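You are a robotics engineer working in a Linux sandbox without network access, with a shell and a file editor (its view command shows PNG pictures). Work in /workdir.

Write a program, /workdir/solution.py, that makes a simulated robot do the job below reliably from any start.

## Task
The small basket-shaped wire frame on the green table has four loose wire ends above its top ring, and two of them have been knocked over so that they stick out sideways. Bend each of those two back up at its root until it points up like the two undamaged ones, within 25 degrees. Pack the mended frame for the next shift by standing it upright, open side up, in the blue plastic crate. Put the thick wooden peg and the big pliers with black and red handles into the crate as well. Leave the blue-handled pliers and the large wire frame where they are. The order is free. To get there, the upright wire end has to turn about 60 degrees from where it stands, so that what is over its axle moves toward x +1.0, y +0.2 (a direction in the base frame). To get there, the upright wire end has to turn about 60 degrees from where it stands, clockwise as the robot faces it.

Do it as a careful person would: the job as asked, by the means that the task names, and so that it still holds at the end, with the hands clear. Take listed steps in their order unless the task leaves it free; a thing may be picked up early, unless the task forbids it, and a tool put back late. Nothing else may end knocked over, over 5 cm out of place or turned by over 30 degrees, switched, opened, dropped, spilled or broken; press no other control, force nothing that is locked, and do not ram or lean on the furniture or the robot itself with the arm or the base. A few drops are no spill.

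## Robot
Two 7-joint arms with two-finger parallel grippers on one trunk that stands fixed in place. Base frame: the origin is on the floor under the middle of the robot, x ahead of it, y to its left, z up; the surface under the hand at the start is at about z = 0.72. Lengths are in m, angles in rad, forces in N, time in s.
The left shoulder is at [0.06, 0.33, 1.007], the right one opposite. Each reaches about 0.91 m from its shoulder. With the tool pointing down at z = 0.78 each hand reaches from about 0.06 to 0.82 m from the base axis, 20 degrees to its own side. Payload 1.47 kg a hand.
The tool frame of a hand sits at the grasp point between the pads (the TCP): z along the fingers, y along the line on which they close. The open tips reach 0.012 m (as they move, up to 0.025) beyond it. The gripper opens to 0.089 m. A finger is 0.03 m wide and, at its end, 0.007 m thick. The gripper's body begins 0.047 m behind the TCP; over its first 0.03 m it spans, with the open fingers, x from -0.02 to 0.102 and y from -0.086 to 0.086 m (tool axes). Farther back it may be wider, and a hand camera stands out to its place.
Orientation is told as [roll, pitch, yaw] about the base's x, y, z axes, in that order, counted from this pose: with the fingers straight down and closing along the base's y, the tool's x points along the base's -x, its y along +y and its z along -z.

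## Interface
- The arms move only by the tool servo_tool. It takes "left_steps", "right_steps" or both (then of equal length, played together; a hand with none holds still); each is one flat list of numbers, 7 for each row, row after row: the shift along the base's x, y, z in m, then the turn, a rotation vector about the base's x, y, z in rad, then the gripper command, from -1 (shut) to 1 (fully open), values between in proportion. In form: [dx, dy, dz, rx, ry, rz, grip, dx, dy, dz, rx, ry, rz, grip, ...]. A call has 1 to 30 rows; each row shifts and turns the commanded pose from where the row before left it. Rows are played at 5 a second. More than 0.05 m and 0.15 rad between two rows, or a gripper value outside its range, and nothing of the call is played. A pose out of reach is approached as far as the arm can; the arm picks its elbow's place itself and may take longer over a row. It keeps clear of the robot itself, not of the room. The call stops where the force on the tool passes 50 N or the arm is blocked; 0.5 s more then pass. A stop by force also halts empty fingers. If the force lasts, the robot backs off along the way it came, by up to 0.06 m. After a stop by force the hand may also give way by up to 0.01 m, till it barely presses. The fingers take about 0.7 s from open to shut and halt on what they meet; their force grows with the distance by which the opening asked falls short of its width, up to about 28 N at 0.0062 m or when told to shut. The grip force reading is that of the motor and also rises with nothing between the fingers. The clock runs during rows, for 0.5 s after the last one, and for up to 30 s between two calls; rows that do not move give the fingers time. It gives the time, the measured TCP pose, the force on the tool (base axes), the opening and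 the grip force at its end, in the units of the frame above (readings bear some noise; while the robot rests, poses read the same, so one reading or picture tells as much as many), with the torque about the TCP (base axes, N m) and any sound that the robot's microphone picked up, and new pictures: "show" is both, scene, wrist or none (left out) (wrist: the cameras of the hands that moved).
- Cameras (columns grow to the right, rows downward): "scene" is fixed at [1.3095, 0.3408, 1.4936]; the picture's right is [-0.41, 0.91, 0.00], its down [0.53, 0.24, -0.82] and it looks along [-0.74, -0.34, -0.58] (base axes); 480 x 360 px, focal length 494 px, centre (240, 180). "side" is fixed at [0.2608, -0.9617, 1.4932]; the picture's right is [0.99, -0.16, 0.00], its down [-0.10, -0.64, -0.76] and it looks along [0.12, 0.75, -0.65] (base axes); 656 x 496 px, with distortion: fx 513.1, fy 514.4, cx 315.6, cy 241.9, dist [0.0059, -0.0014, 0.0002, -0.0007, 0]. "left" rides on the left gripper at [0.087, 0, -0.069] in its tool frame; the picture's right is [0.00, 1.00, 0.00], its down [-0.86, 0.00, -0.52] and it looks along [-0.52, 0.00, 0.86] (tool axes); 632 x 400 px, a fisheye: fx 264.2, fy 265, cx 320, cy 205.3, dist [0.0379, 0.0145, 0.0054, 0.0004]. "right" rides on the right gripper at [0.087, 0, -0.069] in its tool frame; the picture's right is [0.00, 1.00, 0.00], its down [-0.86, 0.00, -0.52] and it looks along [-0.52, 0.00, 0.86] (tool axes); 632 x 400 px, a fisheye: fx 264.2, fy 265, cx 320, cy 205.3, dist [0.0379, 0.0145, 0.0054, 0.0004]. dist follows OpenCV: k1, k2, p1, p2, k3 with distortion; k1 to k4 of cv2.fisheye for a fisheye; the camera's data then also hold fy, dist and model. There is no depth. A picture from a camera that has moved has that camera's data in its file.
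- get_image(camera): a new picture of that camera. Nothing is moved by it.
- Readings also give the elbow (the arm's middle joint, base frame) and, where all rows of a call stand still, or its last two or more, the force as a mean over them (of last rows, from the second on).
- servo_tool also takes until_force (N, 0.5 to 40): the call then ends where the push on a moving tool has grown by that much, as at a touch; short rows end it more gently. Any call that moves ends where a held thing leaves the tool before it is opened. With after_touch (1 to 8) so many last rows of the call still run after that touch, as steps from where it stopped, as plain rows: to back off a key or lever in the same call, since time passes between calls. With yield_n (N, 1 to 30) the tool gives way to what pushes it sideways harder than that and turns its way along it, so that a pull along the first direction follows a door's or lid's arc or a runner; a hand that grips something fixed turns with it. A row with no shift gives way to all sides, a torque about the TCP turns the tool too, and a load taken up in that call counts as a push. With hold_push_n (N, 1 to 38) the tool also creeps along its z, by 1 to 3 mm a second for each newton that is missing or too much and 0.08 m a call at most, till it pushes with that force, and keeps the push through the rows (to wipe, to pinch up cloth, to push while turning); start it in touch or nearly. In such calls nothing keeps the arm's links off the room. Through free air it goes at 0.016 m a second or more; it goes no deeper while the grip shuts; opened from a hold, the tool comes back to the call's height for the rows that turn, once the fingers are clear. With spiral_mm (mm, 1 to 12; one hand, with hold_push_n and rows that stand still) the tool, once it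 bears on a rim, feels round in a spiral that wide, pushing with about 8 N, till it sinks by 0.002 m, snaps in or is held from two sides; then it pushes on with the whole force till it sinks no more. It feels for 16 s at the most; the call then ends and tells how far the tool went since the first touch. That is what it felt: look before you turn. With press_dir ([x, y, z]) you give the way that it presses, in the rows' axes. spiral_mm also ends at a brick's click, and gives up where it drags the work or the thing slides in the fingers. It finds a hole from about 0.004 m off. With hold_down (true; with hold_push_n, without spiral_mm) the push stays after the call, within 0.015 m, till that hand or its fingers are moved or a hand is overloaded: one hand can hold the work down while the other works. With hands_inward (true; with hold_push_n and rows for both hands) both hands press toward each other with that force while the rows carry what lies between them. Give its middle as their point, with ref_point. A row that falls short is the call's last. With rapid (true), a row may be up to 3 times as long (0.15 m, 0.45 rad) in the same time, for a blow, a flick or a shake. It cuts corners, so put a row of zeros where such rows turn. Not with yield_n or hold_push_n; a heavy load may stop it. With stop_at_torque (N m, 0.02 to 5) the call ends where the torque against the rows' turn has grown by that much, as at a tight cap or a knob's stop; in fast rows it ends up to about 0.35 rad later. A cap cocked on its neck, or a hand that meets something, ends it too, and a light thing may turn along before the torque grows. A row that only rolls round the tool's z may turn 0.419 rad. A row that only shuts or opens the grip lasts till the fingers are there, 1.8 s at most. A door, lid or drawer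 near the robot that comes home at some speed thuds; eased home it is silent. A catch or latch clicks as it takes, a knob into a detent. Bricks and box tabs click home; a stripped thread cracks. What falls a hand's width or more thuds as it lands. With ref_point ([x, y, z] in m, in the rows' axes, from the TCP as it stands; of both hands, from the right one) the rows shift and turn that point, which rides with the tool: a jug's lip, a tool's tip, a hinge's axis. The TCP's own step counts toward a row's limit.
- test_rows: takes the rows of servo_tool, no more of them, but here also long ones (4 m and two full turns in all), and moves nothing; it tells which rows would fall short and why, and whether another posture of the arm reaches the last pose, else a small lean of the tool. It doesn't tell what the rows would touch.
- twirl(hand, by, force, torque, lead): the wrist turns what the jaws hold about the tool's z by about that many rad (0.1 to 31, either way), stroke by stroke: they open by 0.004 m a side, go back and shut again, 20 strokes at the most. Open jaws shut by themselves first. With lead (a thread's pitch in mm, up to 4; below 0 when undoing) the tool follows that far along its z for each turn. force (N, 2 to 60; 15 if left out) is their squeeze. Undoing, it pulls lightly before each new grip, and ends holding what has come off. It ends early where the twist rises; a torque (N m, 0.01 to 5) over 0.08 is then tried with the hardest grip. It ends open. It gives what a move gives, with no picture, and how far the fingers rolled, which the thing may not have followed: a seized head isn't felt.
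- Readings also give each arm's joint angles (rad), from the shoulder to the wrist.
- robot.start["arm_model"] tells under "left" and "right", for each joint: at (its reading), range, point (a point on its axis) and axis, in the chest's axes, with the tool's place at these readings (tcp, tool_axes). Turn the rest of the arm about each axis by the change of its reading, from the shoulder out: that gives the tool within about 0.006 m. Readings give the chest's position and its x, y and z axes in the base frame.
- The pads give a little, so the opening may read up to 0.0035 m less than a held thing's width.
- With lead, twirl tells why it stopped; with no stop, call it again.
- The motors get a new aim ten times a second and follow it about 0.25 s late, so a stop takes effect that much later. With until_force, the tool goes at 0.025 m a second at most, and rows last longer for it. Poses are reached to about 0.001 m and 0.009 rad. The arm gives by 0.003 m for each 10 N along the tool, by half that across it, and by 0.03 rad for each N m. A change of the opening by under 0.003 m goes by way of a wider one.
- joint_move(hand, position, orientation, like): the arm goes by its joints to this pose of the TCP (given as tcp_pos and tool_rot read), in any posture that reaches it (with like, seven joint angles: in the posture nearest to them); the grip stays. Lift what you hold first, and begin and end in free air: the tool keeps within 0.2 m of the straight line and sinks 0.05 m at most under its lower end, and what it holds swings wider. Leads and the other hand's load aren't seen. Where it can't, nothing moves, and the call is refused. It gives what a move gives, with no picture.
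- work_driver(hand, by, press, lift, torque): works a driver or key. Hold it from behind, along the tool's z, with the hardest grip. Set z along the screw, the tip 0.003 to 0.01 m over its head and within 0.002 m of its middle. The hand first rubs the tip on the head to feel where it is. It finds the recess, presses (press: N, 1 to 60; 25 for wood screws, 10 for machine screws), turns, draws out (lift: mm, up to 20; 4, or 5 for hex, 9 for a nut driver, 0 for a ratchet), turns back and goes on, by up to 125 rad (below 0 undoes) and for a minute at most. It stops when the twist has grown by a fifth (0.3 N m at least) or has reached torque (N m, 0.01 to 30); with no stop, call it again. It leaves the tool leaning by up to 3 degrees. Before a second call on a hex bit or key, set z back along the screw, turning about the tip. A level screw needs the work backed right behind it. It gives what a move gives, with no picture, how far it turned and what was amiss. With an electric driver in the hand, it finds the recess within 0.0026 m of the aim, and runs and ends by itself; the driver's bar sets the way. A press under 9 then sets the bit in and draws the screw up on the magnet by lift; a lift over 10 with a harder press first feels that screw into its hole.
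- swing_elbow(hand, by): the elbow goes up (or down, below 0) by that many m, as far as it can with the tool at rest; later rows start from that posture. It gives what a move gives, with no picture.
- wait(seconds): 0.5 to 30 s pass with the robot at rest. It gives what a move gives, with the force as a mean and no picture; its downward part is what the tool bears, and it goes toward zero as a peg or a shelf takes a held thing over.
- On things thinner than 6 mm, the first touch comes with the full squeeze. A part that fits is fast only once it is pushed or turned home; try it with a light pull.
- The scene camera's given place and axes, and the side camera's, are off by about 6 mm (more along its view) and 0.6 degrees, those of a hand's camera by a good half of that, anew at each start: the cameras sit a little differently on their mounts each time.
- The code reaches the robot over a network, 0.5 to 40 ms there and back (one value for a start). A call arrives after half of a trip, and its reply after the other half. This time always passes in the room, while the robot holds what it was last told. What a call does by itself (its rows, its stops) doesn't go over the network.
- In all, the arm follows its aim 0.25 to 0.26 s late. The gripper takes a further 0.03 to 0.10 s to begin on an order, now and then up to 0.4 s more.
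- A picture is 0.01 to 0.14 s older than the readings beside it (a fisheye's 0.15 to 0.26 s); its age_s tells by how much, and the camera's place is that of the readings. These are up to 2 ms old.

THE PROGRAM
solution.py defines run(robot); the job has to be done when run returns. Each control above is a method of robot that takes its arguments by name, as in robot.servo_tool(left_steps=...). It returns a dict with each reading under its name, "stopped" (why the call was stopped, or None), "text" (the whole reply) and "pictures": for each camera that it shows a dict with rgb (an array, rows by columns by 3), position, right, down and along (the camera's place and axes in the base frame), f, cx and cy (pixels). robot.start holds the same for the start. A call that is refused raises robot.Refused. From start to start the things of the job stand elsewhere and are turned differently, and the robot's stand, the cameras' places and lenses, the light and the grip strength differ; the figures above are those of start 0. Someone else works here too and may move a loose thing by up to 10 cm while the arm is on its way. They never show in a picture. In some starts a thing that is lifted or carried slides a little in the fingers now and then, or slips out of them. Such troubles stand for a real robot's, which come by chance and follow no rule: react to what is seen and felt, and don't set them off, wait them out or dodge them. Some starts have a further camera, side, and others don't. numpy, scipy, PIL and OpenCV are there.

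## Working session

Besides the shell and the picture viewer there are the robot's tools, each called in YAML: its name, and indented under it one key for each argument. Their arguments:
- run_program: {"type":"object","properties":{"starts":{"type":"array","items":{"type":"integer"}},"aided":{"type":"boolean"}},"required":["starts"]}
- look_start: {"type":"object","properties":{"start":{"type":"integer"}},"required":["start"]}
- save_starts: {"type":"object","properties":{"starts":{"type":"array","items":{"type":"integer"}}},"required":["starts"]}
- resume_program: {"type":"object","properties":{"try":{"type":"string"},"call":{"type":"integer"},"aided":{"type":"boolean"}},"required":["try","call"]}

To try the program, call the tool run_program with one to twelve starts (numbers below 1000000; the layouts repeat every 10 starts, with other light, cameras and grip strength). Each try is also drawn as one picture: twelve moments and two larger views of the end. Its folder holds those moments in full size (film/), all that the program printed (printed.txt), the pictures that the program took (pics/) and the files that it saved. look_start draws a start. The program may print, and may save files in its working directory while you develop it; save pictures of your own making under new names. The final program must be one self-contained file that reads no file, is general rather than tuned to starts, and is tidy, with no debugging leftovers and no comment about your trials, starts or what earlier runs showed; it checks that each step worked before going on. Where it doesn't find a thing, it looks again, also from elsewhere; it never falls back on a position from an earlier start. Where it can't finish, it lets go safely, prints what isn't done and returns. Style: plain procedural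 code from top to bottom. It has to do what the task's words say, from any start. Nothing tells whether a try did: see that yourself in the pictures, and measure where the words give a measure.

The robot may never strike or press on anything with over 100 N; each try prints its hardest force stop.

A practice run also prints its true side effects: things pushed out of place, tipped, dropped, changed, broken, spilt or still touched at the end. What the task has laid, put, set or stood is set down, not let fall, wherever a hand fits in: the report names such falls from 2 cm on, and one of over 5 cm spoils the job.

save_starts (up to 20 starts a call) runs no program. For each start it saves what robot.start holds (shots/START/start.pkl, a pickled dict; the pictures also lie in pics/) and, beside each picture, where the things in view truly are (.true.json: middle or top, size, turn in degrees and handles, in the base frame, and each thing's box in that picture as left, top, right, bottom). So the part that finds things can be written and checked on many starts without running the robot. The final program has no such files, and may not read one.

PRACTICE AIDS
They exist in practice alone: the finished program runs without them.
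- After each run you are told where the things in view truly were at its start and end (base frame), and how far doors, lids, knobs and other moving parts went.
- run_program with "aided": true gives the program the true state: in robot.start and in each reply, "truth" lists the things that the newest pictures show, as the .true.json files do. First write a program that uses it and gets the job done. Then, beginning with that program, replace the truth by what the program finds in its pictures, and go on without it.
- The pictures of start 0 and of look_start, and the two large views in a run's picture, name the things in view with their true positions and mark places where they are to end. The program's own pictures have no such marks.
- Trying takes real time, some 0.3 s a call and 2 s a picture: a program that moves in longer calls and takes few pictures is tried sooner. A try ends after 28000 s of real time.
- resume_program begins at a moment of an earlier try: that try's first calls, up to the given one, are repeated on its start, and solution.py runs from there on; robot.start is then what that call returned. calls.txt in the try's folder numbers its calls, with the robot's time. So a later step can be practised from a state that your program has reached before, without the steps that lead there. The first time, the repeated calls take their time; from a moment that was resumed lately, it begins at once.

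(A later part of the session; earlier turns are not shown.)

```bash
cd /workdir; cat > sum.py <<'E'
import json,glob,pickle
for s in range(20):
    T={}
    for f in glob.glob(f'shots/{s}/pics/*.true.json'):
        for t in json.load(open(f))['things']: T[t['name']]=t
    d=pickle.load(open(f'shots/{s}/start.pkl','rb'))
    print('---',s,list(d['pictures']), d['left_tcp_pos'],d['right_tcp_pos'],d['chest position'],d['chest axes'][0], d['left_tool_rot'])
    for n,t in T.items():
        if 'cut length' in n or 'raised' in n or 'pliers handle' in n: continue
        print('  ',{k:v for k,v in t.items() if k!='box'})
    for c,p in d['pictures'].items():
        if c in('scene','side'): print('   ',c,p['position'],p['along'],p['rgb'].shape,p['f'],p.get('model'))
        else: print('   ',c,p['rgb'].shape,p['f'],p.get('model'))
E
python3 sum.py
```

```text
--- 0 ['scene', 'right', 'left', 'side'] [0.3625, 0.1478, 1.1216] [0.3453, -0.1844, 1.1097] [-0.0, -0.0, 1.0068] [1.0, -0.0004, 0.0] [0.0, 0.0, 0.0]
   {'name': 'small started wire frame', 'centre': [0.64, -0.05, 0.77], 'size': [0.174, 0.173, 0.102], 'yaw': 180.0, 'tilt': 0, 'foot_top_z': [0.72, 0.821]}
   {'name': 'crate', 'top': [0.681, 0.259, 0.733], 'size': [0.362, 0.262], 'yaw': 180.0}
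   {'name': 'thick wooden mandrel', 'centre': [0.37, -0.233, 0.78], 'size': [0.04, 0.04, 0.12], 'yaw': 87.0, 'tilt': 0, 'foot_top_z': [0.72, 0.84]}
   {'name': 'combination pliers', 'centre': [0.423, -0.469, 0.728], 'size': [0.21, 0.048, 0.019], 'yaw': -98.0, 'tilt': 0, 'foot_top_z': [0.719, 0.738]}
   {'name': 'small blue pliers', 'centre': [0.419, 0.0, 0.727], 'size': [0.168, 0.039, 0.015], 'yaw': -85.0, 'tilt': 0, 'foot_top_z': [0.719, 0.734]}
    scene [1.3095 0.3408 1.4936] [-0.7438 -0.3368 -0.5774] (360, 480, 3) 494.5 None
    right (400, 632, 3) 264.2 fisheye
    left (400, 632, 3) 264.2 fisheye
    side [ 0.2608 -0.9617  1.4932] [ 0.1211  0.7498 -0.6505] (496, 656, 3) 513.1 radial
--- 1 ['scene', 'right', 'left', 'side'] [0.3496, 0.1766, 1.1103] [0.3786, -0.1, 1.2103] [0.0, -0.0001, 1.0071] [1.0, -0.0004, 0.0] [0.0, 0.0, 0.0]
   {'name': 'small started wire frame', 'centre': [0.64, 0.05, 0.77], 'size': [0.174, 0.173, 0.102], 'yaw': 180.0, 'tilt': 0, 'foot_top_z': [0.72, 0.821]}
   {'name': 'crate', 'top': [0.681, 0.359, 0.733], 'size': [0.362, 0.262], 'yaw': 180.0}
   {'name': 'thick wooden mandrel', 'centre': [0.737, -0.137, 0.78], 'size': [0.04, 0.04, 0.12], 'yaw': -18.0, 'tilt': 0, 'foot_top_z': [0.72, 0.84]}
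   {'name': 'combination pliers', 'centre': [0.397, -0.518, 0.728], 'size': [0.21, 0.048, 0.019], 'yaw': 86.0, 'tilt': 0, 'foot_top_z': [0.719, 0.738]}
   {'name': 'small blue pliers', 'centre': [0.419, 0.1, 0.727], 'size': [0.168, 0.039, 0.015], 'yaw': -85.0, 'tilt': 0, 'foot_top_z': [0.719, 0.734]}
    scene [1.3766 0.4163 1.5368] [-0.7541 -0.3568 -0.5515] (360, 480, 3) 466.1 None
    right (400, 632, 3) 264.2 fisheye
    left (400, 632, 3) 264.2 fisheye
    side [ 0.5939 -0.824   1.8244] [-0.1509  0.5434 -0.8258] (496, 656, 3) 520.3 radial
--- 2 ['scene', 'right', 'left', 'side'] [0.3354, 0.2021, 1.119] [0.3706, -0.1263, 1.1119] [0.0001, 0.0, 1.007] [1.0, -0.0004, 0.0] [0.0, 0.0, 0.0]
   {'name': 'small started wire frame', 'centre': [0.59, 0.0, 0.77], 'size': [0.174, 0.173, 0.102], 'yaw': 180.0, 'tilt': 0, 'foot_top_z': [0.72, 0.821]}
   {'name': 'crate', 'top': [0.631, 0.309, 0.733], 'size': [0.362, 0.262], 'yaw': 180.0}
   {'name': 'thick wooden mandrel', 'centre': [0.625, -0.155, 0.78], 'size': [0.04, 0.04, 0.12], 'yaw': -143.0, 'tilt': 0, 'foot_top_z': [0.72, 0.84]}
   {'name': 'combination pliers', 'centre': [0.364, -0.282, 0.728], 'size': [0.21, 0.048, 0.019], 'yaw': -82.0, 'tilt': 0, 'foot_top_z': [0.719, 0.738]}
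   {'name': 'small blue pliers', 'centre': [0.369, 0.05, 0.727], 'size': [0.168, 0.039, 0.015], 'yaw': -85.0, 'tilt': 0, 'foot_top_z': [0.719, 0.734]}
    scene [1.1707 0.147  1.645 ] [-0.6764 -0.113  -0.7278] (360, 480, 3) 494.5 None
    right (400, 632, 3) 264.2 fisheye
    left (400, 632, 3) 264.2 fisheye
    side [ 0.5801 -0.6867  1.6447] [-0.1821  0.6135 -0.7684] (496, 656, 3) 612.0 radial
--- 3 ['scene', 'right', 'left', 'side'] [0.3546, 0.1663, 1.2055] [0.3484, -0.1788, 1.1504] [-0.0001, -0.0, 1.007] [1.0, -0.0004, 0.0] [0.0, 0.0, 0.0]
   {'name': 'small started wire frame', 'centre': [0.54, 0.0, 0.77], 'size': [0.174, 0.173, 0.102], 'yaw': 180.0, 'tilt': 0, 'foot_top_z': [0.72, 0.821]}
   {'name': 'crate', 'top': [0.581, 0.309, 0.733], 'size': [0.362, 0.262], 'yaw': 180.0}
   {'name': 'thick wooden mandrel', 'centre': [0.574, -0.229, 0.78], 'size': [0.04, 0.04, 0.12], 'yaw': 136.0, 'tilt': 0, 'foot_top_z': [0.72, 0.84]}
   {'name': 'combination pliers', 'centre': [0.298, -0.547, 0.728], 'size': [0.21, 0.048, 0.019], 'yaw': -63.0, 'tilt': 0, 'foot_top_z': [0.719, 0.738]}
    scene [1.2063 0.2603 1.6832] [-0.6867 -0.2531 -0.6814] (360, 480, 3) 494.5 None
    right (400, 632, 3) 264.2 fisheye
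    left (400, 632, 3) 264.2 fisheye
    side [ 0.6722 -0.7094  1.8939] [-0.2783  0.4706 -0.8373] (496, 656, 3) 558.1 radial
--- 4 ['scene', 'right', 'left', 'side'] [0.351, 0.1738, 1.1651] [0.36, -0.1544, 1.1645] [-0.0, 0.0001, 1.0069] [1.0, -0.0004, 0.0] [0.002, 0.002, 0.0]
   {'name': 'small started wire frame', 'centre': [0.54, 0.0, 0.77], 'size': [0.174, 0.173, 0.102], 'yaw': 180.0, 'tilt': 0, 'foot_top_z': [0.72, 0.821]}
   {'name': 'crate', 'top': [0.581, 0.309, 0.733], 'size': [0.362, 0.262], 'yaw': 180.0}
   {'name': 'thick wooden mandrel', 'centre': [0.529, -0.196, 0.78], 'size': [0.04, 0.04, 0.12], 'yaw': 122.0, 'tilt': 0, 'foot_top_z': [0.72, 0.84]}
   {'name': 'combination pliers', 'centre': [0.261, -0.501, 0.728], 'size': [0.21, 0.048, 0.019], 'yaw': -91.0, 'tilt': 0, 'foot_top_z': [0.719, 0.738]}
    scene [1.4461 0.4829 1.7966] [-0.7094 -0.3392 -0.6178] (360, 480, 3) 494.5 None
    right (400, 632, 3) 264.2 fisheye
    left (400, 632, 3) 264.2 fisheye
    side [ 1.3119 -0.3664  1.5128] [-0.8312  0.2555 -0.4938] (496, 656, 3) 673.4 radial
--- 5 ['scene', 'right', 'left', 'side'] [0.3749, 0.1129, 1.1825] [0.3217, -0.2238, 1.1466] [0.0002, -0.0001, 1.0071] [1.0, -0.0004, 0.0] [0.0, 0.0, 0.0]
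   {'name': 'small started wire frame', 'centre': [0.66, -0.125, 0.77], 'size': [0.174, 0.173, 0.102], 'yaw': 164.0, 'tilt': 0, 'foot_top_z': [0.72, 0.821]}
   {'name': 'crate', 'top': [0.711, 0.233, 0.733], 'size': [0.362, 0.262], 'yaw': 173.0}
   {'name': 'thick wooden mandrel', 'centre': [0.415, -0.231, 0.78], 'size': [0.04, 0.04, 0.12], 'yaw': -4.0, 'tilt': 0, 'foot_top_z': [0.72, 0.84]}
   {'name': 'combination pliers', 'centre': [0.394, -0.612, 0.728], 'size': [0.21, 0.048, 0.019], 'yaw': -94.0, 'tilt': 0, 'foot_top_z': [0.719, 0.738]}
    scene [ 0.3107 -1.1324  1.5433] [ 0.0619  0.7539 -0.6541] (360, 480, 3) 362.9 None
    right (400, 632, 3) 264.2 fisheye
    left (400, 632, 3) 264.2 fisheye
    side [1.0326 0.5613 1.6876] [-0.429  -0.4454 -0.7859] (496, 656, 3) 424.0 radial
--- 6 ['scene', 'right', 'left', 'side'] [0.3299, 0.211, 1.1757] [0.3714, -0.1238, 1.1608] [0.0, -0.0001, 1.007] [1.0, -0.0004, 0.0] [0.0, 0.0, 0.0]
   {'name': 'small started wire frame', 'centre': [0.54, 0.05, 0.77], 'size': [0.174, 0.173, 0.102], 'yaw': 180.0, 'tilt': 0, 'foot_top_z': [0.72, 0.821]}
   {'name': 'crate', 'top': [0.581, 0.359, 0.733], 'size': [0.362, 0.262], 'yaw': 180.0}
   {'name': 'thick wooden mandrel', 'centre': [0.571, -0.105, 0.78], 'size': [0.04, 0.04, 0.12], 'yaw': 142.0, 'tilt': 0, 'foot_top_z': [0.72, 0.84]}
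   {'name': 'combination pliers', 'centre': [0.315, -0.305, 0.728], 'size': [0.21, 0.048, 0.019], 'yaw': -89.0, 'tilt': 0, 'foot_top_z': [0.719, 0.738]}
    scene [1.5532 0.1962 1.7557] [-0.7694 -0.0703 -0.6348] (360, 480, 3) 494.5 None
    right (400, 632, 3) 264.2 fisheye
    left (400, 632, 3) 264.2 fisheye
    side [0.9263 0.7186 1.5741] [-0.4907 -0.5763 -0.6535] (496, 656, 3) 608.7 radial
--- 7 ['scene', 'right', 'left', 'side'] [0.3573, 0.1602, 1.2066] [0.356, -0.1628, 1.1485] [0.0001, 0.0, 1.0067] [1.0, -0.0004, 0.0] [0.0, 0.0, 0.0]
   {'name': 'small started wire frame', 'centre': [0.567, -0.018, 0.77], 'size': [0.174, 0.173, 0.102], 'yaw': 172.0, 'tilt': 0, 'foot_top_z': [0.72, 0.821]}
   {'name': 'crate', 'top': [0.631, 0.309, 0.733], 'size': [0.362, 0.262], 'yaw': 180.0}
   {'name': 'thick wooden mandrel', 'centre': [0.664, -0.195, 0.78], 'size': [0.04, 0.04, 0.12], 'yaw': 72.0, 'tilt': 0, 'foot_top_z': [0.72, 0.84]}
   {'name': 'combination pliers', 'centre': [0.346, -0.542, 0.728], 'size': [0.21, 0.048, 0.019], 'yaw': -81.0, 'tilt': 0, 'foot_top_z': [0.719, 0.738]}
    scene [0.9665 0.4218 1.8348] [-0.4777 -0.3572 -0.8026] (360, 480, 3) 407.5 None
    right (400, 632, 3) 264.2 fisheye
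    left (400, 632, 3) 264.2 fisheye
    side [ 0.7377 -0.7841  1.8349] [-0.2936  0.5295 -0.7959] (496, 656, 3) 530.4 radial
--- 8 ['scene', 'right', 'left', 'side'] [0.3599, 0.1548, 1.1292] [0.361, -0.1519, 1.1529] [-0.0001, -0.0001, 1.0068] [1.0, -0.0004, 0.0] [0.0, 0.0, 0.0]
   {'name': 'small started wire frame', 'centre': [0.54, 0.0, 0.77], 'size': [0.174, 0.173, 0.102], 'yaw': 180.0, 'tilt': 0, 'foot_top_z': [0.72, 0.821]}
   {'name': 'crate', 'top': [0.581, 0.309, 0.733], 'size': [0.362, 0.262], 'yaw': 180.0}
   {'name': 'thick wooden mandrel', 'centre': [0.31, -0.09, 0.78], 'size': [0.04, 0.04, 0.12], 'yaw': 34.0, 'tilt': 0, 'foot_top_z': [0.72, 0.84]}
   {'name': 'combination pliers', 'centre': [0.294, -0.616, 0.728], 'size': [0.21, 0.048, 0.019], 'yaw': -122.0, 'tilt': 0, 'foot_top_z': [0.719, 0.738]}
   {'name': 'small blue pliers', 'centre': [0.319, 0.05, 0.727], 'size': [0.168, 0.039, 0.015], 'yaw': -85.0, 'tilt': 0, 'foot_top_z': [0.719, 0.734]}
   {'name': 'plastic crate', 'centre': [0.581, 0.308, 0.806], 'size': [0.4, 0.3, 0.17], 'yaw': 180.0, 'tilt': 0, 'foot_top_z': [0.721, 0.892], 'handles': [[0.776, 0.308, 0.877], [0.386, 0.309, 0.876]]}
    scene [ 0.3093 -0.9734  1.7336] [-0.0209  0.6179 -0.7859] (360, 480, 3) 329.8 None
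    right (400, 632, 3) 264.2 fisheye
    left (400, 632, 3) 264.2 fisheye
    side [1.0607 0.3847 1.7339] [-0.5792 -0.356  -0.7333] (496, 656, 3) 599.3 radial
--- 9 ['scene', 'right', 'left', 'side'] [0.3721, 0.1216, 1.2035] [0.3734, -0.1177, 1.1933] [0.0, 0.0001, 1.0069] [1.0, -0.0004, 0.0] [0.0, 0.0, 0.0]
   {'name': 'small started wire frame', 'centre': [0.59, 0.0, 0.77], 'size': [0.174, 0.173, 0.102], 'yaw': 180.0, 'tilt': 0, 'foot_top_z': [0.72, 0.821]}
   {'name': 'crate', 'top': [0.631, 0.309, 0.733], 'size': [0.362, 0.262], 'yaw': 180.0}
   {'name': 'thick wooden mandrel', 'centre': [0.656, -0.262, 0.78], 'size': [0.04, 0.04, 0.12], 'yaw': -155.0, 'tilt': 0, 'foot_top_z': [0.72, 0.84]}
   {'name': 'combination pliers', 'centre': [0.365, -0.469, 0.728], 'size': [0.21, 0.048, 0.019], 'yaw': 92.0, 'tilt': 0, 'foot_top_z': [0.719, 0.738]}
    scene [1.0136 0.4878 1.7423] [-0.5038 -0.42   -0.7548] (360, 480, 3) 424.4 None
    right (400, 632, 3) 264.2 fisheye
    left (400, 632, 3) 264.2 fisheye
    side [ 0.9486 -0.5426  1.8331] [-0.488   0.3712 -0.79  ] (496, 656, 3) 644.0 radial
--- 10 ['scene', 'right', 'left', 'side'] [0.3635, 0.1455, 1.1123] [0.3666, -0.1382, 1.1161] [-0.0, 0.0, 1.0069] [1.0, -0.0004, 0.0] [0.0, 0.0, 0.0]
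   {'name': 'small started wire frame', 'centre': [0.64, -0.05, 0.77], 'size': [0.174, 0.173, 0.102], 'yaw': 180.0, 'tilt': 0, 'foot_top_z': [0.72, 0.821]}
   {'name': 'crate', 'top': [0.681, 0.259, 0.733], 'size': [0.362, 0.262], 'yaw': 180.0}
   {'name': 'thick wooden mandrel', 'centre': [0.37, -0.233, 0.78], 'size': [0.04, 0.04, 0.12], 'yaw': 87.0, 'tilt': 0, 'foot_top_z': [0.72, 0.84]}
   {'name': 'combination pliers', 'centre': [0.423, -0.469, 0.728], 'size': [0.21, 0.048, 0.019], 'yaw': -98.0, 'tilt': 0, 'foot_top_z': [0.719, 0.738]}
   {'name': 'small blue pliers', 'centre': [0.419, 0.0, 0.727], 'size': [0.168, 0.039, 0.015], 'yaw': -85.0, 'tilt': 0, 'foot_top_z': [0.719, 0.734]}
    scene [ 1.0946 -0.2971  1.7959] [-0.5828  0.1845 -0.7914] (360, 480, 3) 481.2 None
    right (400, 632, 3) 264.2 fisheye
    left (400, 632, 3) 264.2 fisheye
    side [0.9348 0.3744 1.7856] [-0.439  -0.3523 -0.8266] (496, 656, 3) 563.1 radial
--- 11 ['scene', 'right', 'left', 'side'] [0.3313, 0.2086, 1.1982] [0.3617, -0.1504, 1.1277] [0.0, -0.0, 1.007] [1.0, -0.0004, 0.0] [0.0, 0.0, -0.002]
   {'name': 'small started wire frame', 'centre': [0.64, 0.05, 0.77], 'size': [0.174, 0.173, 0.102], 'yaw': 180.0, 'tilt': 0, 'foot_top_z': [0.72, 0.821]}
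   {'name': 'crate', 'top': [0.681, 0.359, 0.733], 'size': [0.362, 0.262], 'yaw': 180.0}
   {'name': 'thick wooden mandrel', 'centre': [0.737, -0.137, 0.78], 'size': [0.04, 0.04, 0.12], 'yaw': -18.0, 'tilt': 0, 'foot_top_z': [0.72, 0.84]}
   {'name': 'combination pliers', 'centre': [0.397, -0.518, 0.728], 'size': [0.21, 0.048, 0.019], 'yaw': 86.0, 'tilt': 0, 'foot_top_z': [0.719, 0.738]}
    scene [ 1.0147 -0.4881  1.8972] [-0.5157  0.3269 -0.792 ] (360, 480, 3) 432.5 None
    right (400, 632, 3) 264.2 fisheye
    left (400, 632, 3) 264.2 fisheye
    side [0.9278 0.441  1.8969] [-0.3983 -0.3631 -0.8423] (496, 656, 3) 526.2 radial
--- 12 ['scene', 'right', 'left', 'side'] [0.3385, 0.1965, 1.146] [0.3604, -0.1533, 1.1762] [0.0002, 0.0001, 1.007] [1.0, -0.0004, 0.0] [0.002, -0.002, 0.0]
   {'name': 'small started wire frame', 'centre': [0.59, 0.0, 0.77], 'size': [0.174, 0.173, 0.102], 'yaw': 180.0, 'tilt': 0, 'foot_top_z': [0.72, 0.821]}
   {'name': 'crate', 'top': [0.631, 0.309, 0.733], 'size': [0.362, 0.262], 'yaw': 180.0}
   {'name': 'thick wooden mandrel', 'centre': [0.625, -0.155, 0.78], 'size': [0.04, 0.04, 0.12], 'yaw': -143.0, 'tilt': 0, 'foot_top_z': [0.72, 0.84]}
   {'name': 'combination pliers', 'centre': [0.364, -0.282, 0.728], 'size': [0.21, 0.048, 0.019], 'yaw': -82.0, 'tilt': 0, 'foot_top_z': [0.719, 0.738]}
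   {'name': 'small blue pliers', 'centre': [0.369, 0.05, 0.727], 'size': [0.168, 0.039, 0.015], 'yaw': -85.0, 'tilt': 0, 'foot_top_z': [0.719, 0.734]}
    scene [1.0149 0.2805 1.7816] [-0.5318 -0.2168 -0.8187] (360, 480, 3) 481.3 None
    right (400, 632, 3) 264.2 fisheye
    left (400, 632, 3) 264.2 fisheye
    side [ 0.7137 -0.5308  1.7816] [-0.2768  0.4921 -0.8254] (496, 656, 3) 618.4 radial
--- 13 ['scene', 'right', 'left', 'side'] [0.36, 0.1544, 1.1842] [0.3665, -0.1374, 1.1296] [0.0001, 0.0, 1.007] [1.0, -0.0004, 0.0] [0.0, 0.001, -0.002]
   {'name': 'small started wire frame', 'centre': [0.54, 0.0, 0.77], 'size': [0.174, 0.173, 0.102], 'yaw': 180.0, 'tilt': 0, 'foot_top_z': [0.72, 0.821]}
   {'name': 'crate', 'top': [0.581, 0.309, 0.733], 'size': [0.362, 0.262], 'yaw': 180.0}
   {'name': 'thick wooden mandrel', 'centre': [0.574, -0.229, 0.78], 'size': [0.04, 0.04, 0.12], 'yaw': 136.0, 'tilt': 0, 'foot_top_z': [0.72, 0.84]}
   {'name': 'combination pliers', 'centre': [0.298, -0.547, 0.728], 'size': [0.21, 0.048, 0.019], 'yaw': -63.0, 'tilt': 0, 'foot_top_z': [0.719, 0.738]}
    scene [1.4675 0.6164 1.6947] [-0.7182 -0.4197 -0.555 ] (360, 480, 3) 494.5 None
    right (400, 632, 3) 264.2 fisheye
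    left (400, 632, 3) 264.2 fisheye
    side [ 0.2402 -0.9233  1.7289] [ 0.0362  0.62   -0.7838] (496, 656, 3) 472.5 radial
--- 14 ['scene', 'right', 'left', 'side'] [0.3636, 0.1455, 1.1376] [0.3661, -0.139, 1.1155] [-0.0001, -0.0001, 1.007] [1.0, -0.0004, 0.0] [0.0, 0.0, 0.0]
   {'name': 'small started wire frame', 'centre': [0.54, 0.0, 0.77], 'size': [0.174, 0.173, 0.102], 'yaw': 180.0, 'tilt': 0, 'foot_top_z': [0.72, 0.821]}
   {'name': 'crate', 'top': [0.581, 0.309, 0.733], 'size': [0.362, 0.262], 'yaw': 180.0}
   {'name': 'thick wooden mandrel', 'centre': [0.529, -0.196, 0.78], 'size': [0.04, 0.04, 0.12], 'yaw': 122.0, 'tilt': 0, 'foot_top_z': [0.72, 0.84]}
   {'name': 'combination pliers', 'centre': [0.261, -0.501, 0.728], 'size': [0.21, 0.048, 0.019], 'yaw': -91.0, 'tilt': 0, 'foot_top_z': [0.719, 0.738]}
   {'name': 'small blue pliers', 'centre': [0.319, 0.05, 0.727], 'size': [0.168, 0.039, 0.015], 'yaw': -85.0, 'tilt': 0, 'foot_top_z': [0.719, 0.734]}
    scene [0.9848 0.4539 1.71  ] [-0.5401 -0.3778 -0.7521] (360, 480, 3) 442.6 None
    right (400, 632, 3) 264.2 fisheye
    left (400, 632, 3) 264.2 fisheye
    side [ 1.188  -0.129   1.7103] [-0.7103  0.0482 -0.7022] (496, 656, 3) 652.8 radial
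--- 15 ['scene', 'right', 'left', 'side'] [0.3744, 0.115, 1.1638] [0.3222, -0.2226, 1.2059] [0.0002, 0.0002, 1.007] [1.0, 0.0, 0.0] [0.0, 0.0, 0.0]
   {'name': 'small started wire frame', 'centre': [0.66, -0.125, 0.77], 'size': [0.174, 0.173, 0.102], 'yaw': 164.0, 'tilt': 0, 'foot_top_z': [0.72, 0.821]}
   {'name': 'crate', 'top': [0.711, 0.233, 0.733], 'size': [0.362, 0.262], 'yaw': 173.0}
   {'name': 'thick wooden mandrel', 'centre': [0.415, -0.231, 0.78], 'size': [0.04, 0.04, 0.12], 'yaw': -4.0, 'tilt': 0, 'foot_top_z': [0.72, 0.84]}
   {'name': 'combination pliers', 'centre': [0.394, -0.611, 0.728], 'size': [0.21, 0.048, 0.019], 'yaw': -94.0, 'tilt': 0, 'foot_top_z': [0.719, 0.738]}
    scene [0.8286 0.74   1.6139] [-0.2482 -0.6491 -0.7191] (360, 480, 3) 306.7 None
    right (400, 632, 3) 264.2 fisheye
    left (400, 632, 3) 264.2 fisheye
    side [1.3803 0.2596 1.6141] [-0.6833 -0.2684 -0.679 ] (496, 656, 3) 467.4 radial
--- 16 ['scene', 'right', 'left', 'side'] [0.3411, 0.1924, 1.1734] [0.3839, -0.0769, 1.1216] [0.0002, 0.0, 1.007] [1.0, -0.0004, 0.0] [0.0, 0.0, 0.0]
   {'name': 'small started wire frame', 'centre': [0.54, 0.05, 0.77], 'size': [0.174, 0.173, 0.102], 'yaw': 180.0, 'tilt': 0, 'foot_top_z': [0.72, 0.821]}
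   {'name': 'crate', 'top': [0.581, 0.359, 0.733], 'size': [0.362, 0.262], 'yaw': 180.0}
   {'name': 'thick wooden mandrel', 'centre': [0.571, -0.105, 0.78], 'size': [0.04, 0.04, 0.12], 'yaw': 142.0, 'tilt': 0, 'foot_top_z': [0.72, 0.84]}
   {'name': 'combination pliers', 'centre': [0.315, -0.305, 0.728], 'size': [0.21, 0.048, 0.019], 'yaw': -89.0, 'tilt': 0, 'foot_top_z': [0.719, 0.738]}
   {'name': 'small blue pliers', 'centre': [0.319, 0.1, 0.727], 'size': [0.168, 0.039, 0.015], 'yaw': -85.0, 'tilt': 0, 'foot_top_z': [0.719, 0.734]}
    scene [1.2632 0.6876 1.8605] [-0.5906 -0.4121 -0.6938] (360, 480, 3) 494.5 None
    right (400, 632, 3) 264.2 fisheye
    left (400, 632, 3) 264.2 fisheye
    side [ 1.3217 -0.0839  1.4689] [-0.8285  0.1834 -0.5291] (496, 656, 3) 575.9 radial
--- 17 ['scene', 'right', 'left', 'side'] [0.3474, 0.1807, 1.1384] [0.3499, -0.1757, 1.1709] [-0.0, 0.0001, 1.0071] [1.0, -0.0004, 0.0] [0.0, 0.0, -0.002]
   {'name': 'small started wire frame', 'centre': [0.567, -0.018, 0.77], 'size': [0.174, 0.173, 0.102], 'yaw': 172.0, 'tilt': 0, 'foot_top_z': [0.72, 0.821]}
   {'name': 'crate', 'top': [0.631, 0.309, 0.733], 'size': [0.362, 0.262], 'yaw': 180.0}
   {'name': 'thick wooden mandrel', 'centre': [0.664, -0.195, 0.78], 'size': [0.04, 0.04, 0.12], 'yaw': 72.0, 'tilt': 0, 'foot_top_z': [0.72, 0.84]}
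   {'name': 'combination pliers', 'centre': [0.346, -0.542, 0.728], 'size': [0.21, 0.048, 0.019], 'yaw': -81.0, 'tilt': 0, 'foot_top_z': [0.719, 0.738]}
   {'name': 'small blue pliers', 'centre': [0.369, 0.05, 0.727], 'size': [0.168, 0.039, 0.015], 'yaw': -85.0, 'tilt': 0, 'foot_top_z': [0.719, 0.734]}
    scene [ 1.1744 -0.0998  1.8204] [-0.6333  0.01   -0.7739] (360, 480, 3) 473.0 None
    right (400, 632, 3) 264.2 fisheye
    left (400, 632, 3) 264.2 fisheye
    side [0.8195 0.8063 1.5123] [-0.3549 -0.7214 -0.5947] (496, 656, 3) 584.7 radial
--- 18 ['scene', 'right', 'left', 'side'] [0.3518, 0.1713, 1.1974] [0.3717, -0.1232, 1.2095] [-0.0002, -0.0001, 1.007] [1.0, -0.0004, 0.0] [0.0, 0.0, 0.0]
   {'name': 'small started wire frame', 'centre': [0.54, 0.0, 0.77], 'size': [0.174, 0.173, 0.102], 'yaw': 180.0, 'tilt': 0, 'foot_top_z': [0.72, 0.821]}
   {'name': 'crate', 'top': [0.581, 0.309, 0.733], 'size': [0.362, 0.262], 'yaw': 180.0}
   {'name': 'thick wooden mandrel', 'centre': [0.31, -0.09, 0.78], 'size': [0.04, 0.04, 0.12], 'yaw': 34.0, 'tilt': 0, 'foot_top_z': [0.72, 0.84]}
   {'name': 'combination pliers', 'centre': [0.294, -0.616, 0.728], 'size': [0.21, 0.048, 0.019], 'yaw': -122.0, 'tilt': 0, 'foot_top_z': [0.719, 0.738]}
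    scene [1.1034 0.3445 1.764 ] [-0.596  -0.3232 -0.7351] (360, 480, 3) 450.0 None
    right (400, 632, 3) 264.2 fisheye
    left (400, 632, 3) 264.2 fisheye
    side [ 0.9199 -0.8867  1.6966] [-0.5158  0.5558 -0.6519] (496, 656, 3) 637.0 radial
--- 19 ['scene', 'right', 'left', 'side'] [0.3718, 0.1225, 1.1375] [0.3666, -0.1372, 1.1608] [0.0001, 0.0, 1.0069] [1.0, -0.0004, 0.0] [0.0, 0.0, 0.0]
   {'name': 'small started wire frame', 'centre': [0.59, 0.0, 0.77], 'size': [0.174, 0.173, 0.102], 'yaw': 180.0, 'tilt': 0, 'foot_top_z': [0.72, 0.821]}
   {'name': 'crate', 'top': [0.631, 0.309, 0.733], 'size': [0.362, 0.262], 'yaw': 180.0}
   {'name': 'thick wooden mandrel', 'centre': [0.656, -0.262, 0.78], 'size': [0.04, 0.04, 0.12], 'yaw': -155.0, 'tilt': 0, 'foot_top_z': [0.72, 0.84]}
   {'name': 'combination pliers', 'centre': [0.365, -0.469, 0.728], 'size': [0.21, 0.048, 0.019], 'yaw': 92.0, 'tilt': 0, 'foot_top_z': [0.719, 0.738]}
   {'name': 'small blue pliers', 'centre': [0.369, 0.05, 0.727], 'size': [0.168, 0.039, 0.015], 'yaw': -85.0, 'tilt': 0, 'foot_top_z': [0.719, 0.734]}
    scene [ 1.168  -0.4729  1.6781] [-0.6537  0.3266 -0.6827] (360, 480, 3) 472.5 None
    right (400, 632, 3) 264.2 fisheye
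    left (400, 632, 3) 264.2 fisheye
    side [1.1096 0.4257 1.6779] [-0.5938 -0.3692 -0.7149] (496, 656, 3) 627.3 radial
```

```bash
cd /workdir; mkdir -p v; python3 -c "
import cv2,numpy as np
ims=[cv2.imread(f'shots/{s}/pics/000_scene.png') for s in range(12)]
ims=[cv2.resize(i,(480,360)) for i in ims]
cv2.imwrite('v/scenes.png',np.vstack([np.hstack(ims[i*4:i*4+4]) for i in range(3)]))
ims=[cv2.imread(f'shots/{s}/pics/000_right.png') for s in range(12)]
ims=[cv2.resize(i,(632,400)) for i in ims]
cv2.imwrite('v/rights.png',np.vstack([np.hstack(ims[i*3:i*3+3]) for i in range(4)]))
"
```

```text
(no output)
```

View /workdir/v/scenes.png

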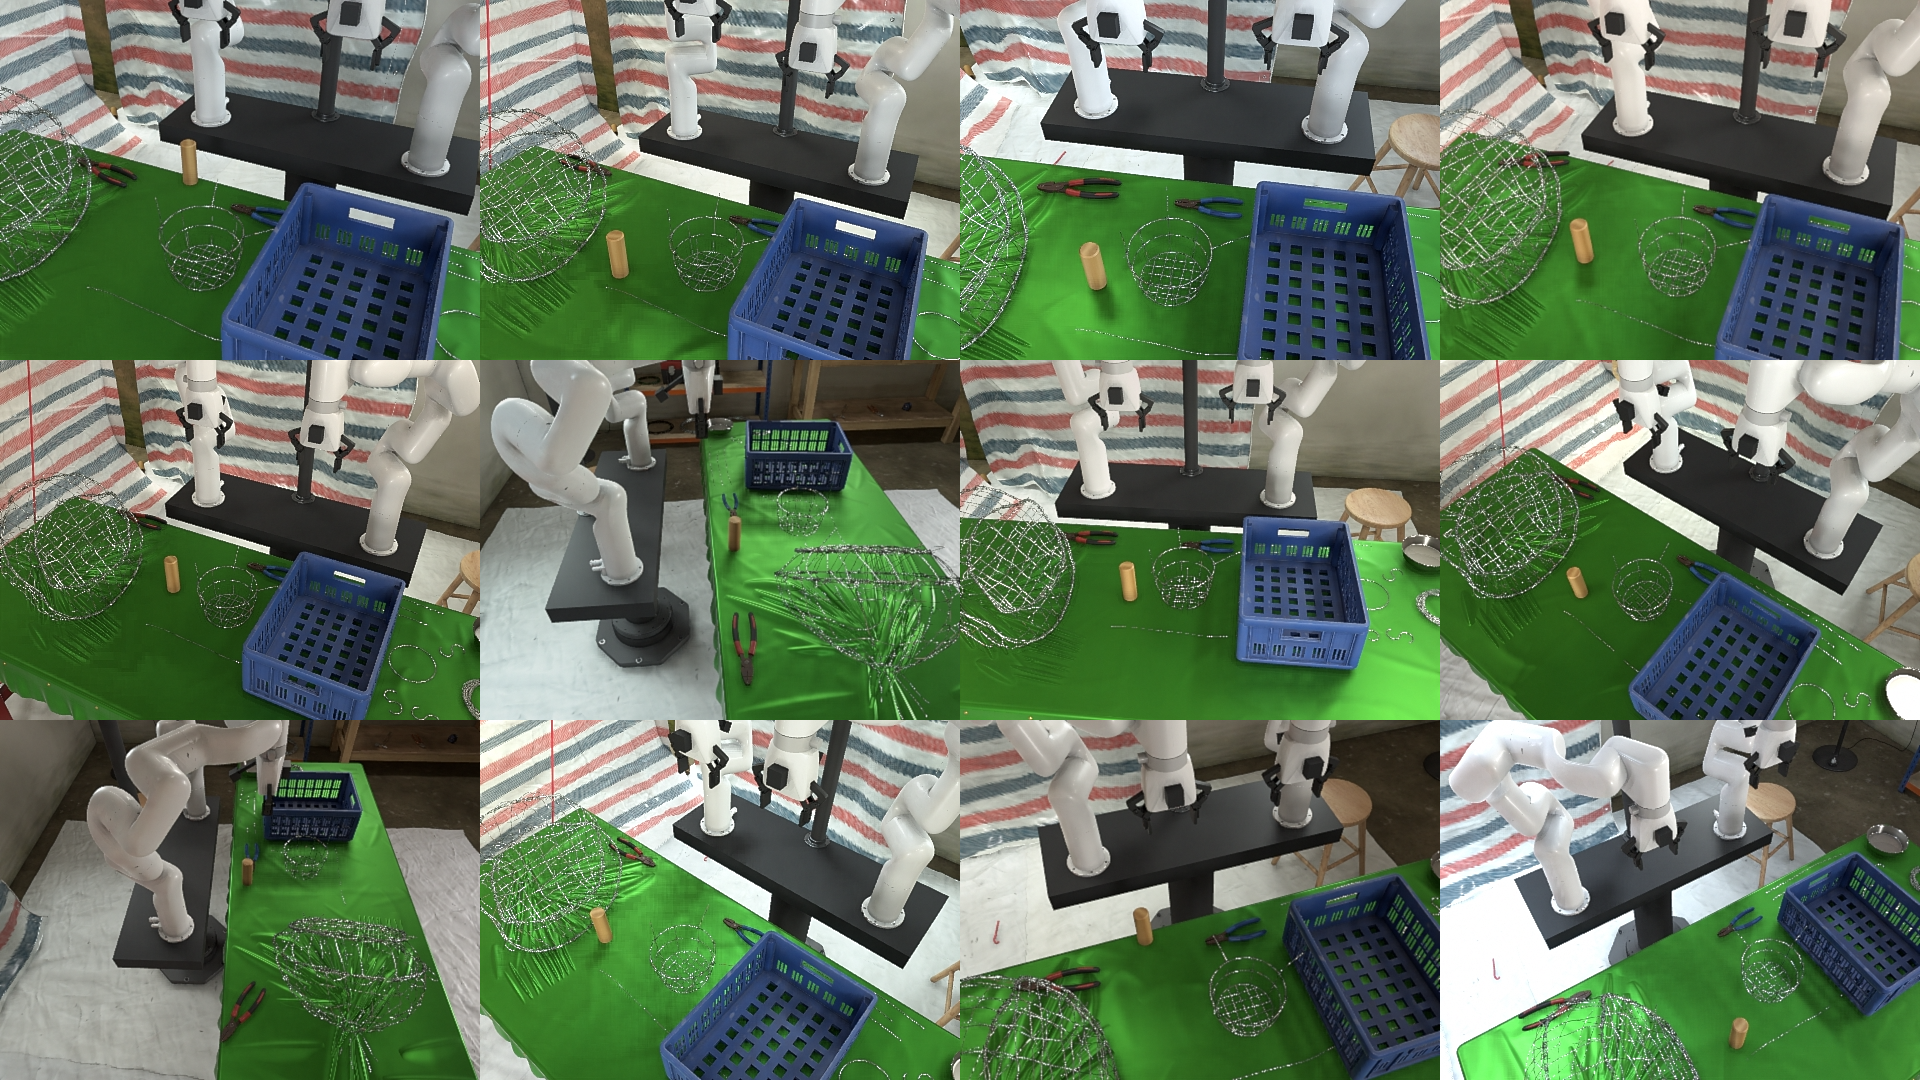

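View /workdir/v/rights.png

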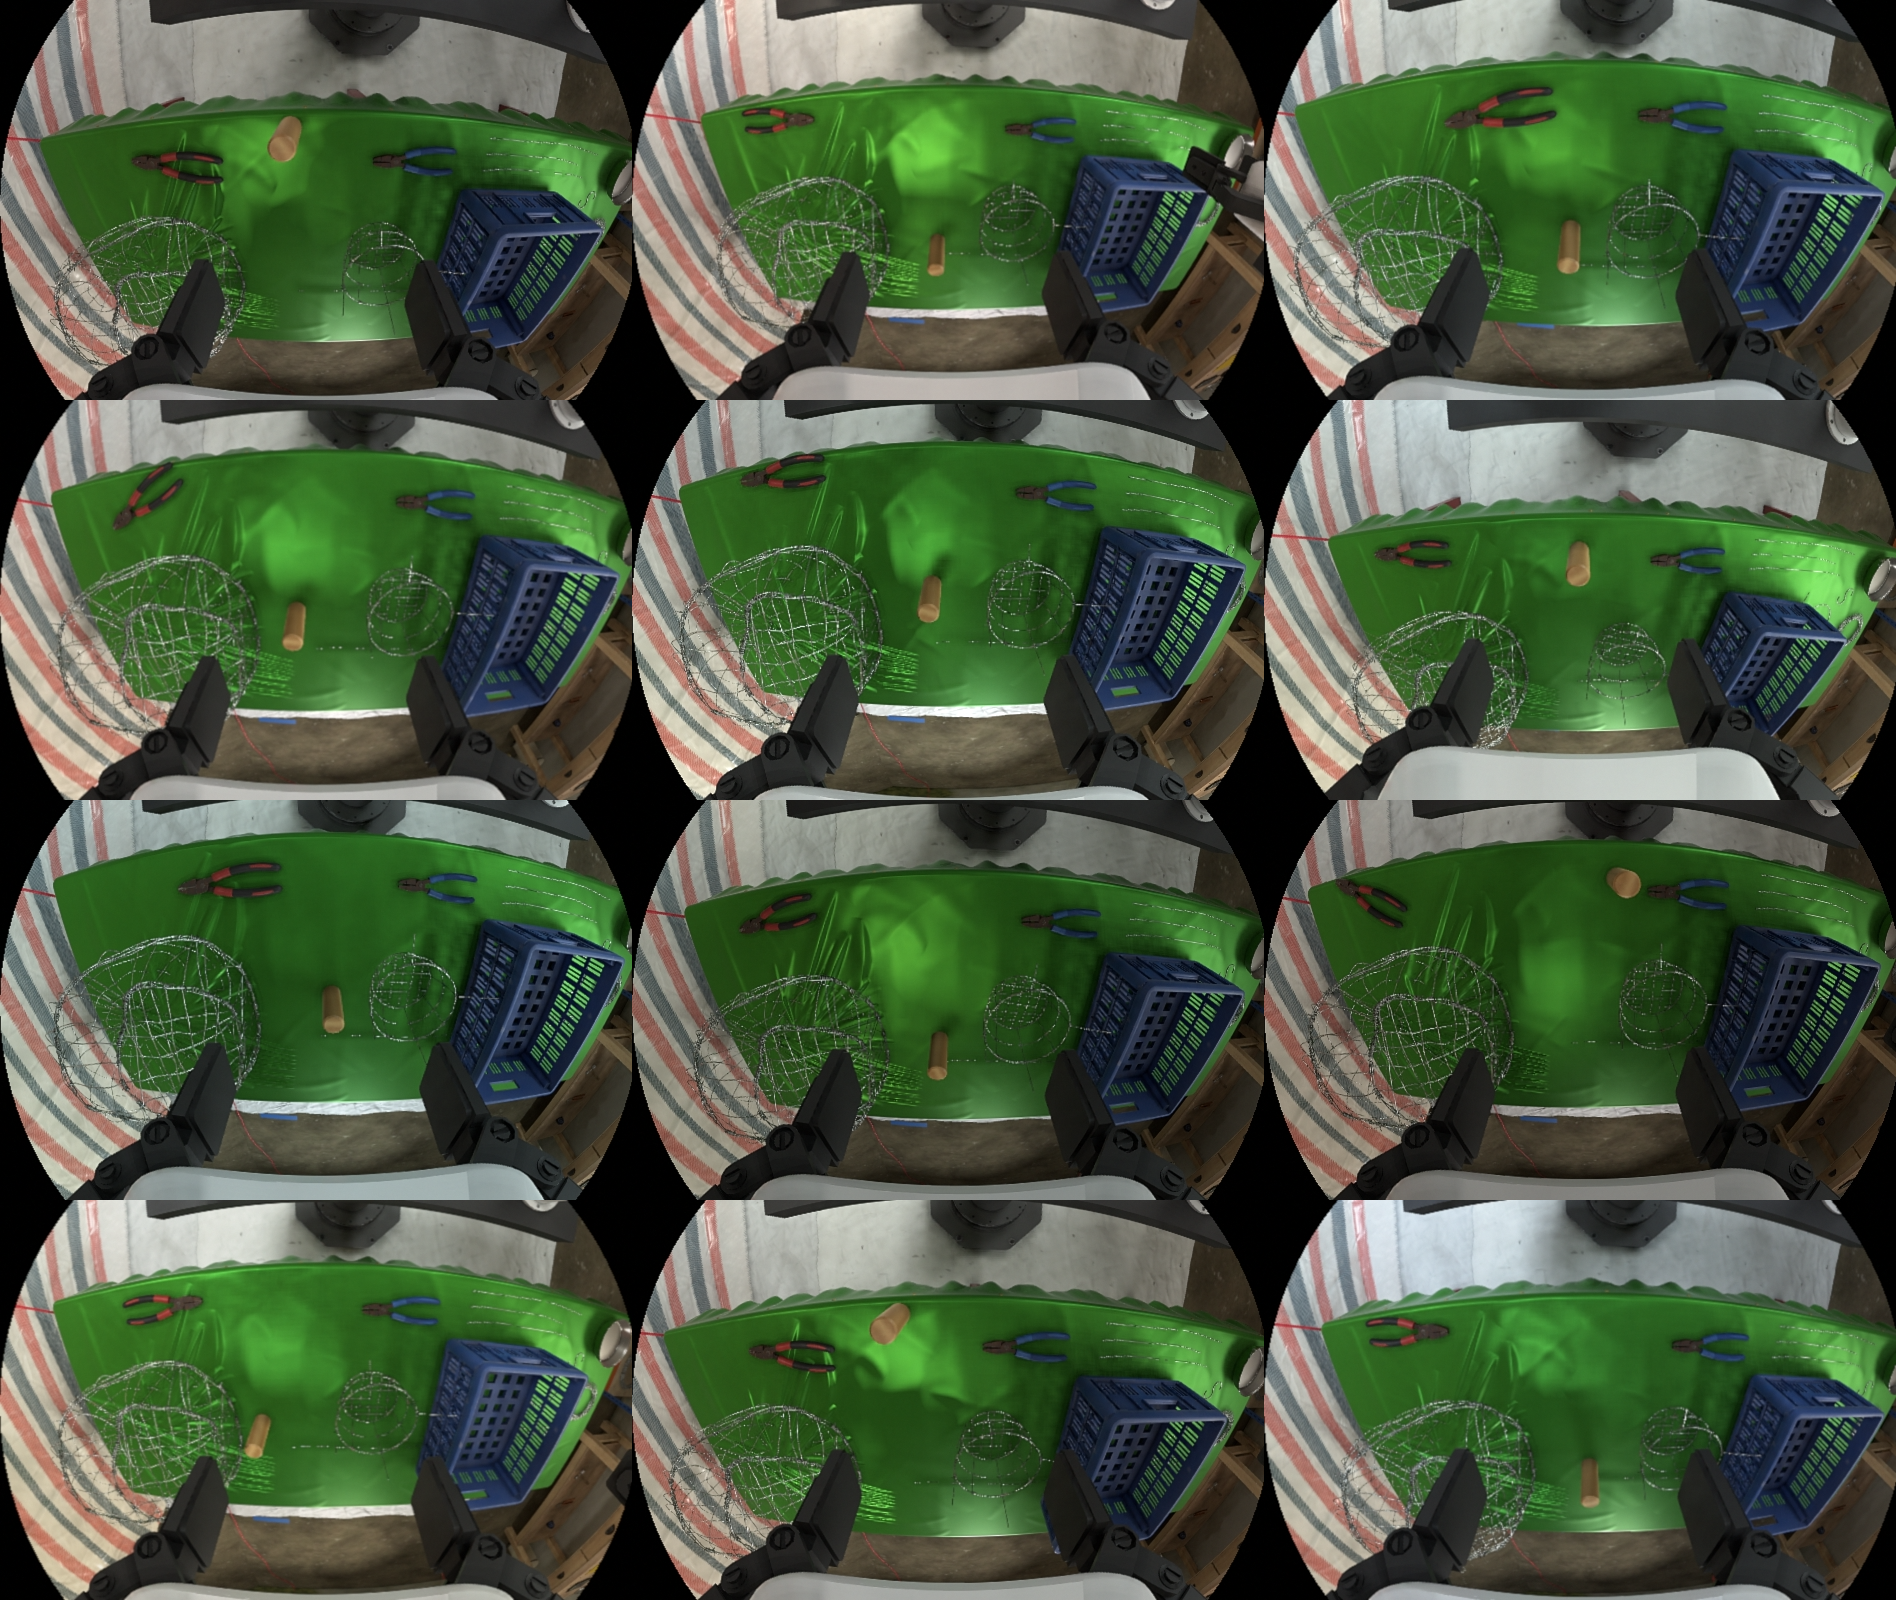

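```bash
cd /workdir; cat > lib0.py <<'E'
import numpy as np, cv2, pickle
from scipy.spatial.transform import Rotation as Rot
R0 = np.diag([-1.0, 1.0, -1.0])
S = {}
GRIP = {"left": 1.0, "right": 1.0}
def rot(rpy): return Rot.from_euler("xyz", rpy).as_matrix() @ R0
def note(r):
    for k, v in r.items():
        if k not in ("pictures",): S[k] = v
    return r
def pose(h): return np.array(S[h + "_tcp_pos"]), rot(S[h + "_tool_rot"])
def rows_to(h, p, R, grip=None, step=0.04, turn=0.12, frm=None):
    p0, Ra = frm or pose(h)
    d = np.array(p) - p0
    w = Rot.from_matrix(R @ Ra.T).as_rotvec()
    n = max(1, int(np.ceil(max(np.linalg.norm(d) / step, np.linalg.norm(w) / turn))))
    g = GRIP[h] if grip is None else grip
    return [list(d / n) + list(w / n) + [g] for _ in range(n)]
def play(robot, h, rows, **kw):
    r = None
    for i in range(0, len(rows), 30):
        r = note(robot.servo_tool(**{h + "_steps": [float(v) for row in rows[i:i+30] for v in row]}, **kw))
        if r["stopped"]: print("STOP", h, r["stopped"]); break
    GRIP[h] = rows[-1][6]
    return r
def move(robot, h, p, R, grip=None, step=0.04, turn=0.12, **kw):
    r = play(robot, h, rows_to(h, p, R, grip, step, turn), **kw)
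    q, Rq = pose(h)
    print("move", h, np.round(p, 3), "err", np.round(q - p, 4), np.round(Rot.from_matrix(Rq @ R.T).as_rotvec(), 3), "F", S[h + "_ft_force"], "w", S[h+"_grip_width"])
    return r
def snap(robot, cam):
    r = robot.get_image(camera=cam)
    return r["pictures"][cam], r
E
cat lib0.py > solution.py; cat >> solution.py <<'E'
def run(robot):
    note(robot.start)
    T = {t["name"]: t for t in robot.start["truth"]}
    c = np.array(T["small started wire frame"]["centre"])
    pics = []
    move(robot, "left", [0.36, 0.35, 1.15], rot([0,0,0]))
    for k, (off, rpy) in enumerate([((0.0,0,0.98),(0,0,0)), ((0.03,0,0.93),(0,0,0)), ((0.03,0,0.95),(0,0.5,0)), ((-0.08,0,0.92),(0,0,0)), ((-0.10,0,0.9),(0,-0.5,0)),
          ((0,-0.05,0.92),(0,0,1.2)), ((0.0,-0.1,0.9),(0,-0.4,1.4)), ((0,0,0.93),(0,0,-0.8))]):
        move(robot, "right", [c[0]+off[0], c[1]+off[1], off[2]], rot(rpy))
        p, r = snap(robot, "right")
        pics.append(p)
        if k == 0: print(r["text"]); print(r.keys())
        print([t for t in r["truth"] if "wire" in t["name"] and "cut" not in t["name"]])
    pickle.dump(pics, open("pics.pkl", "wb"))
E
```

```text
(no output)
```

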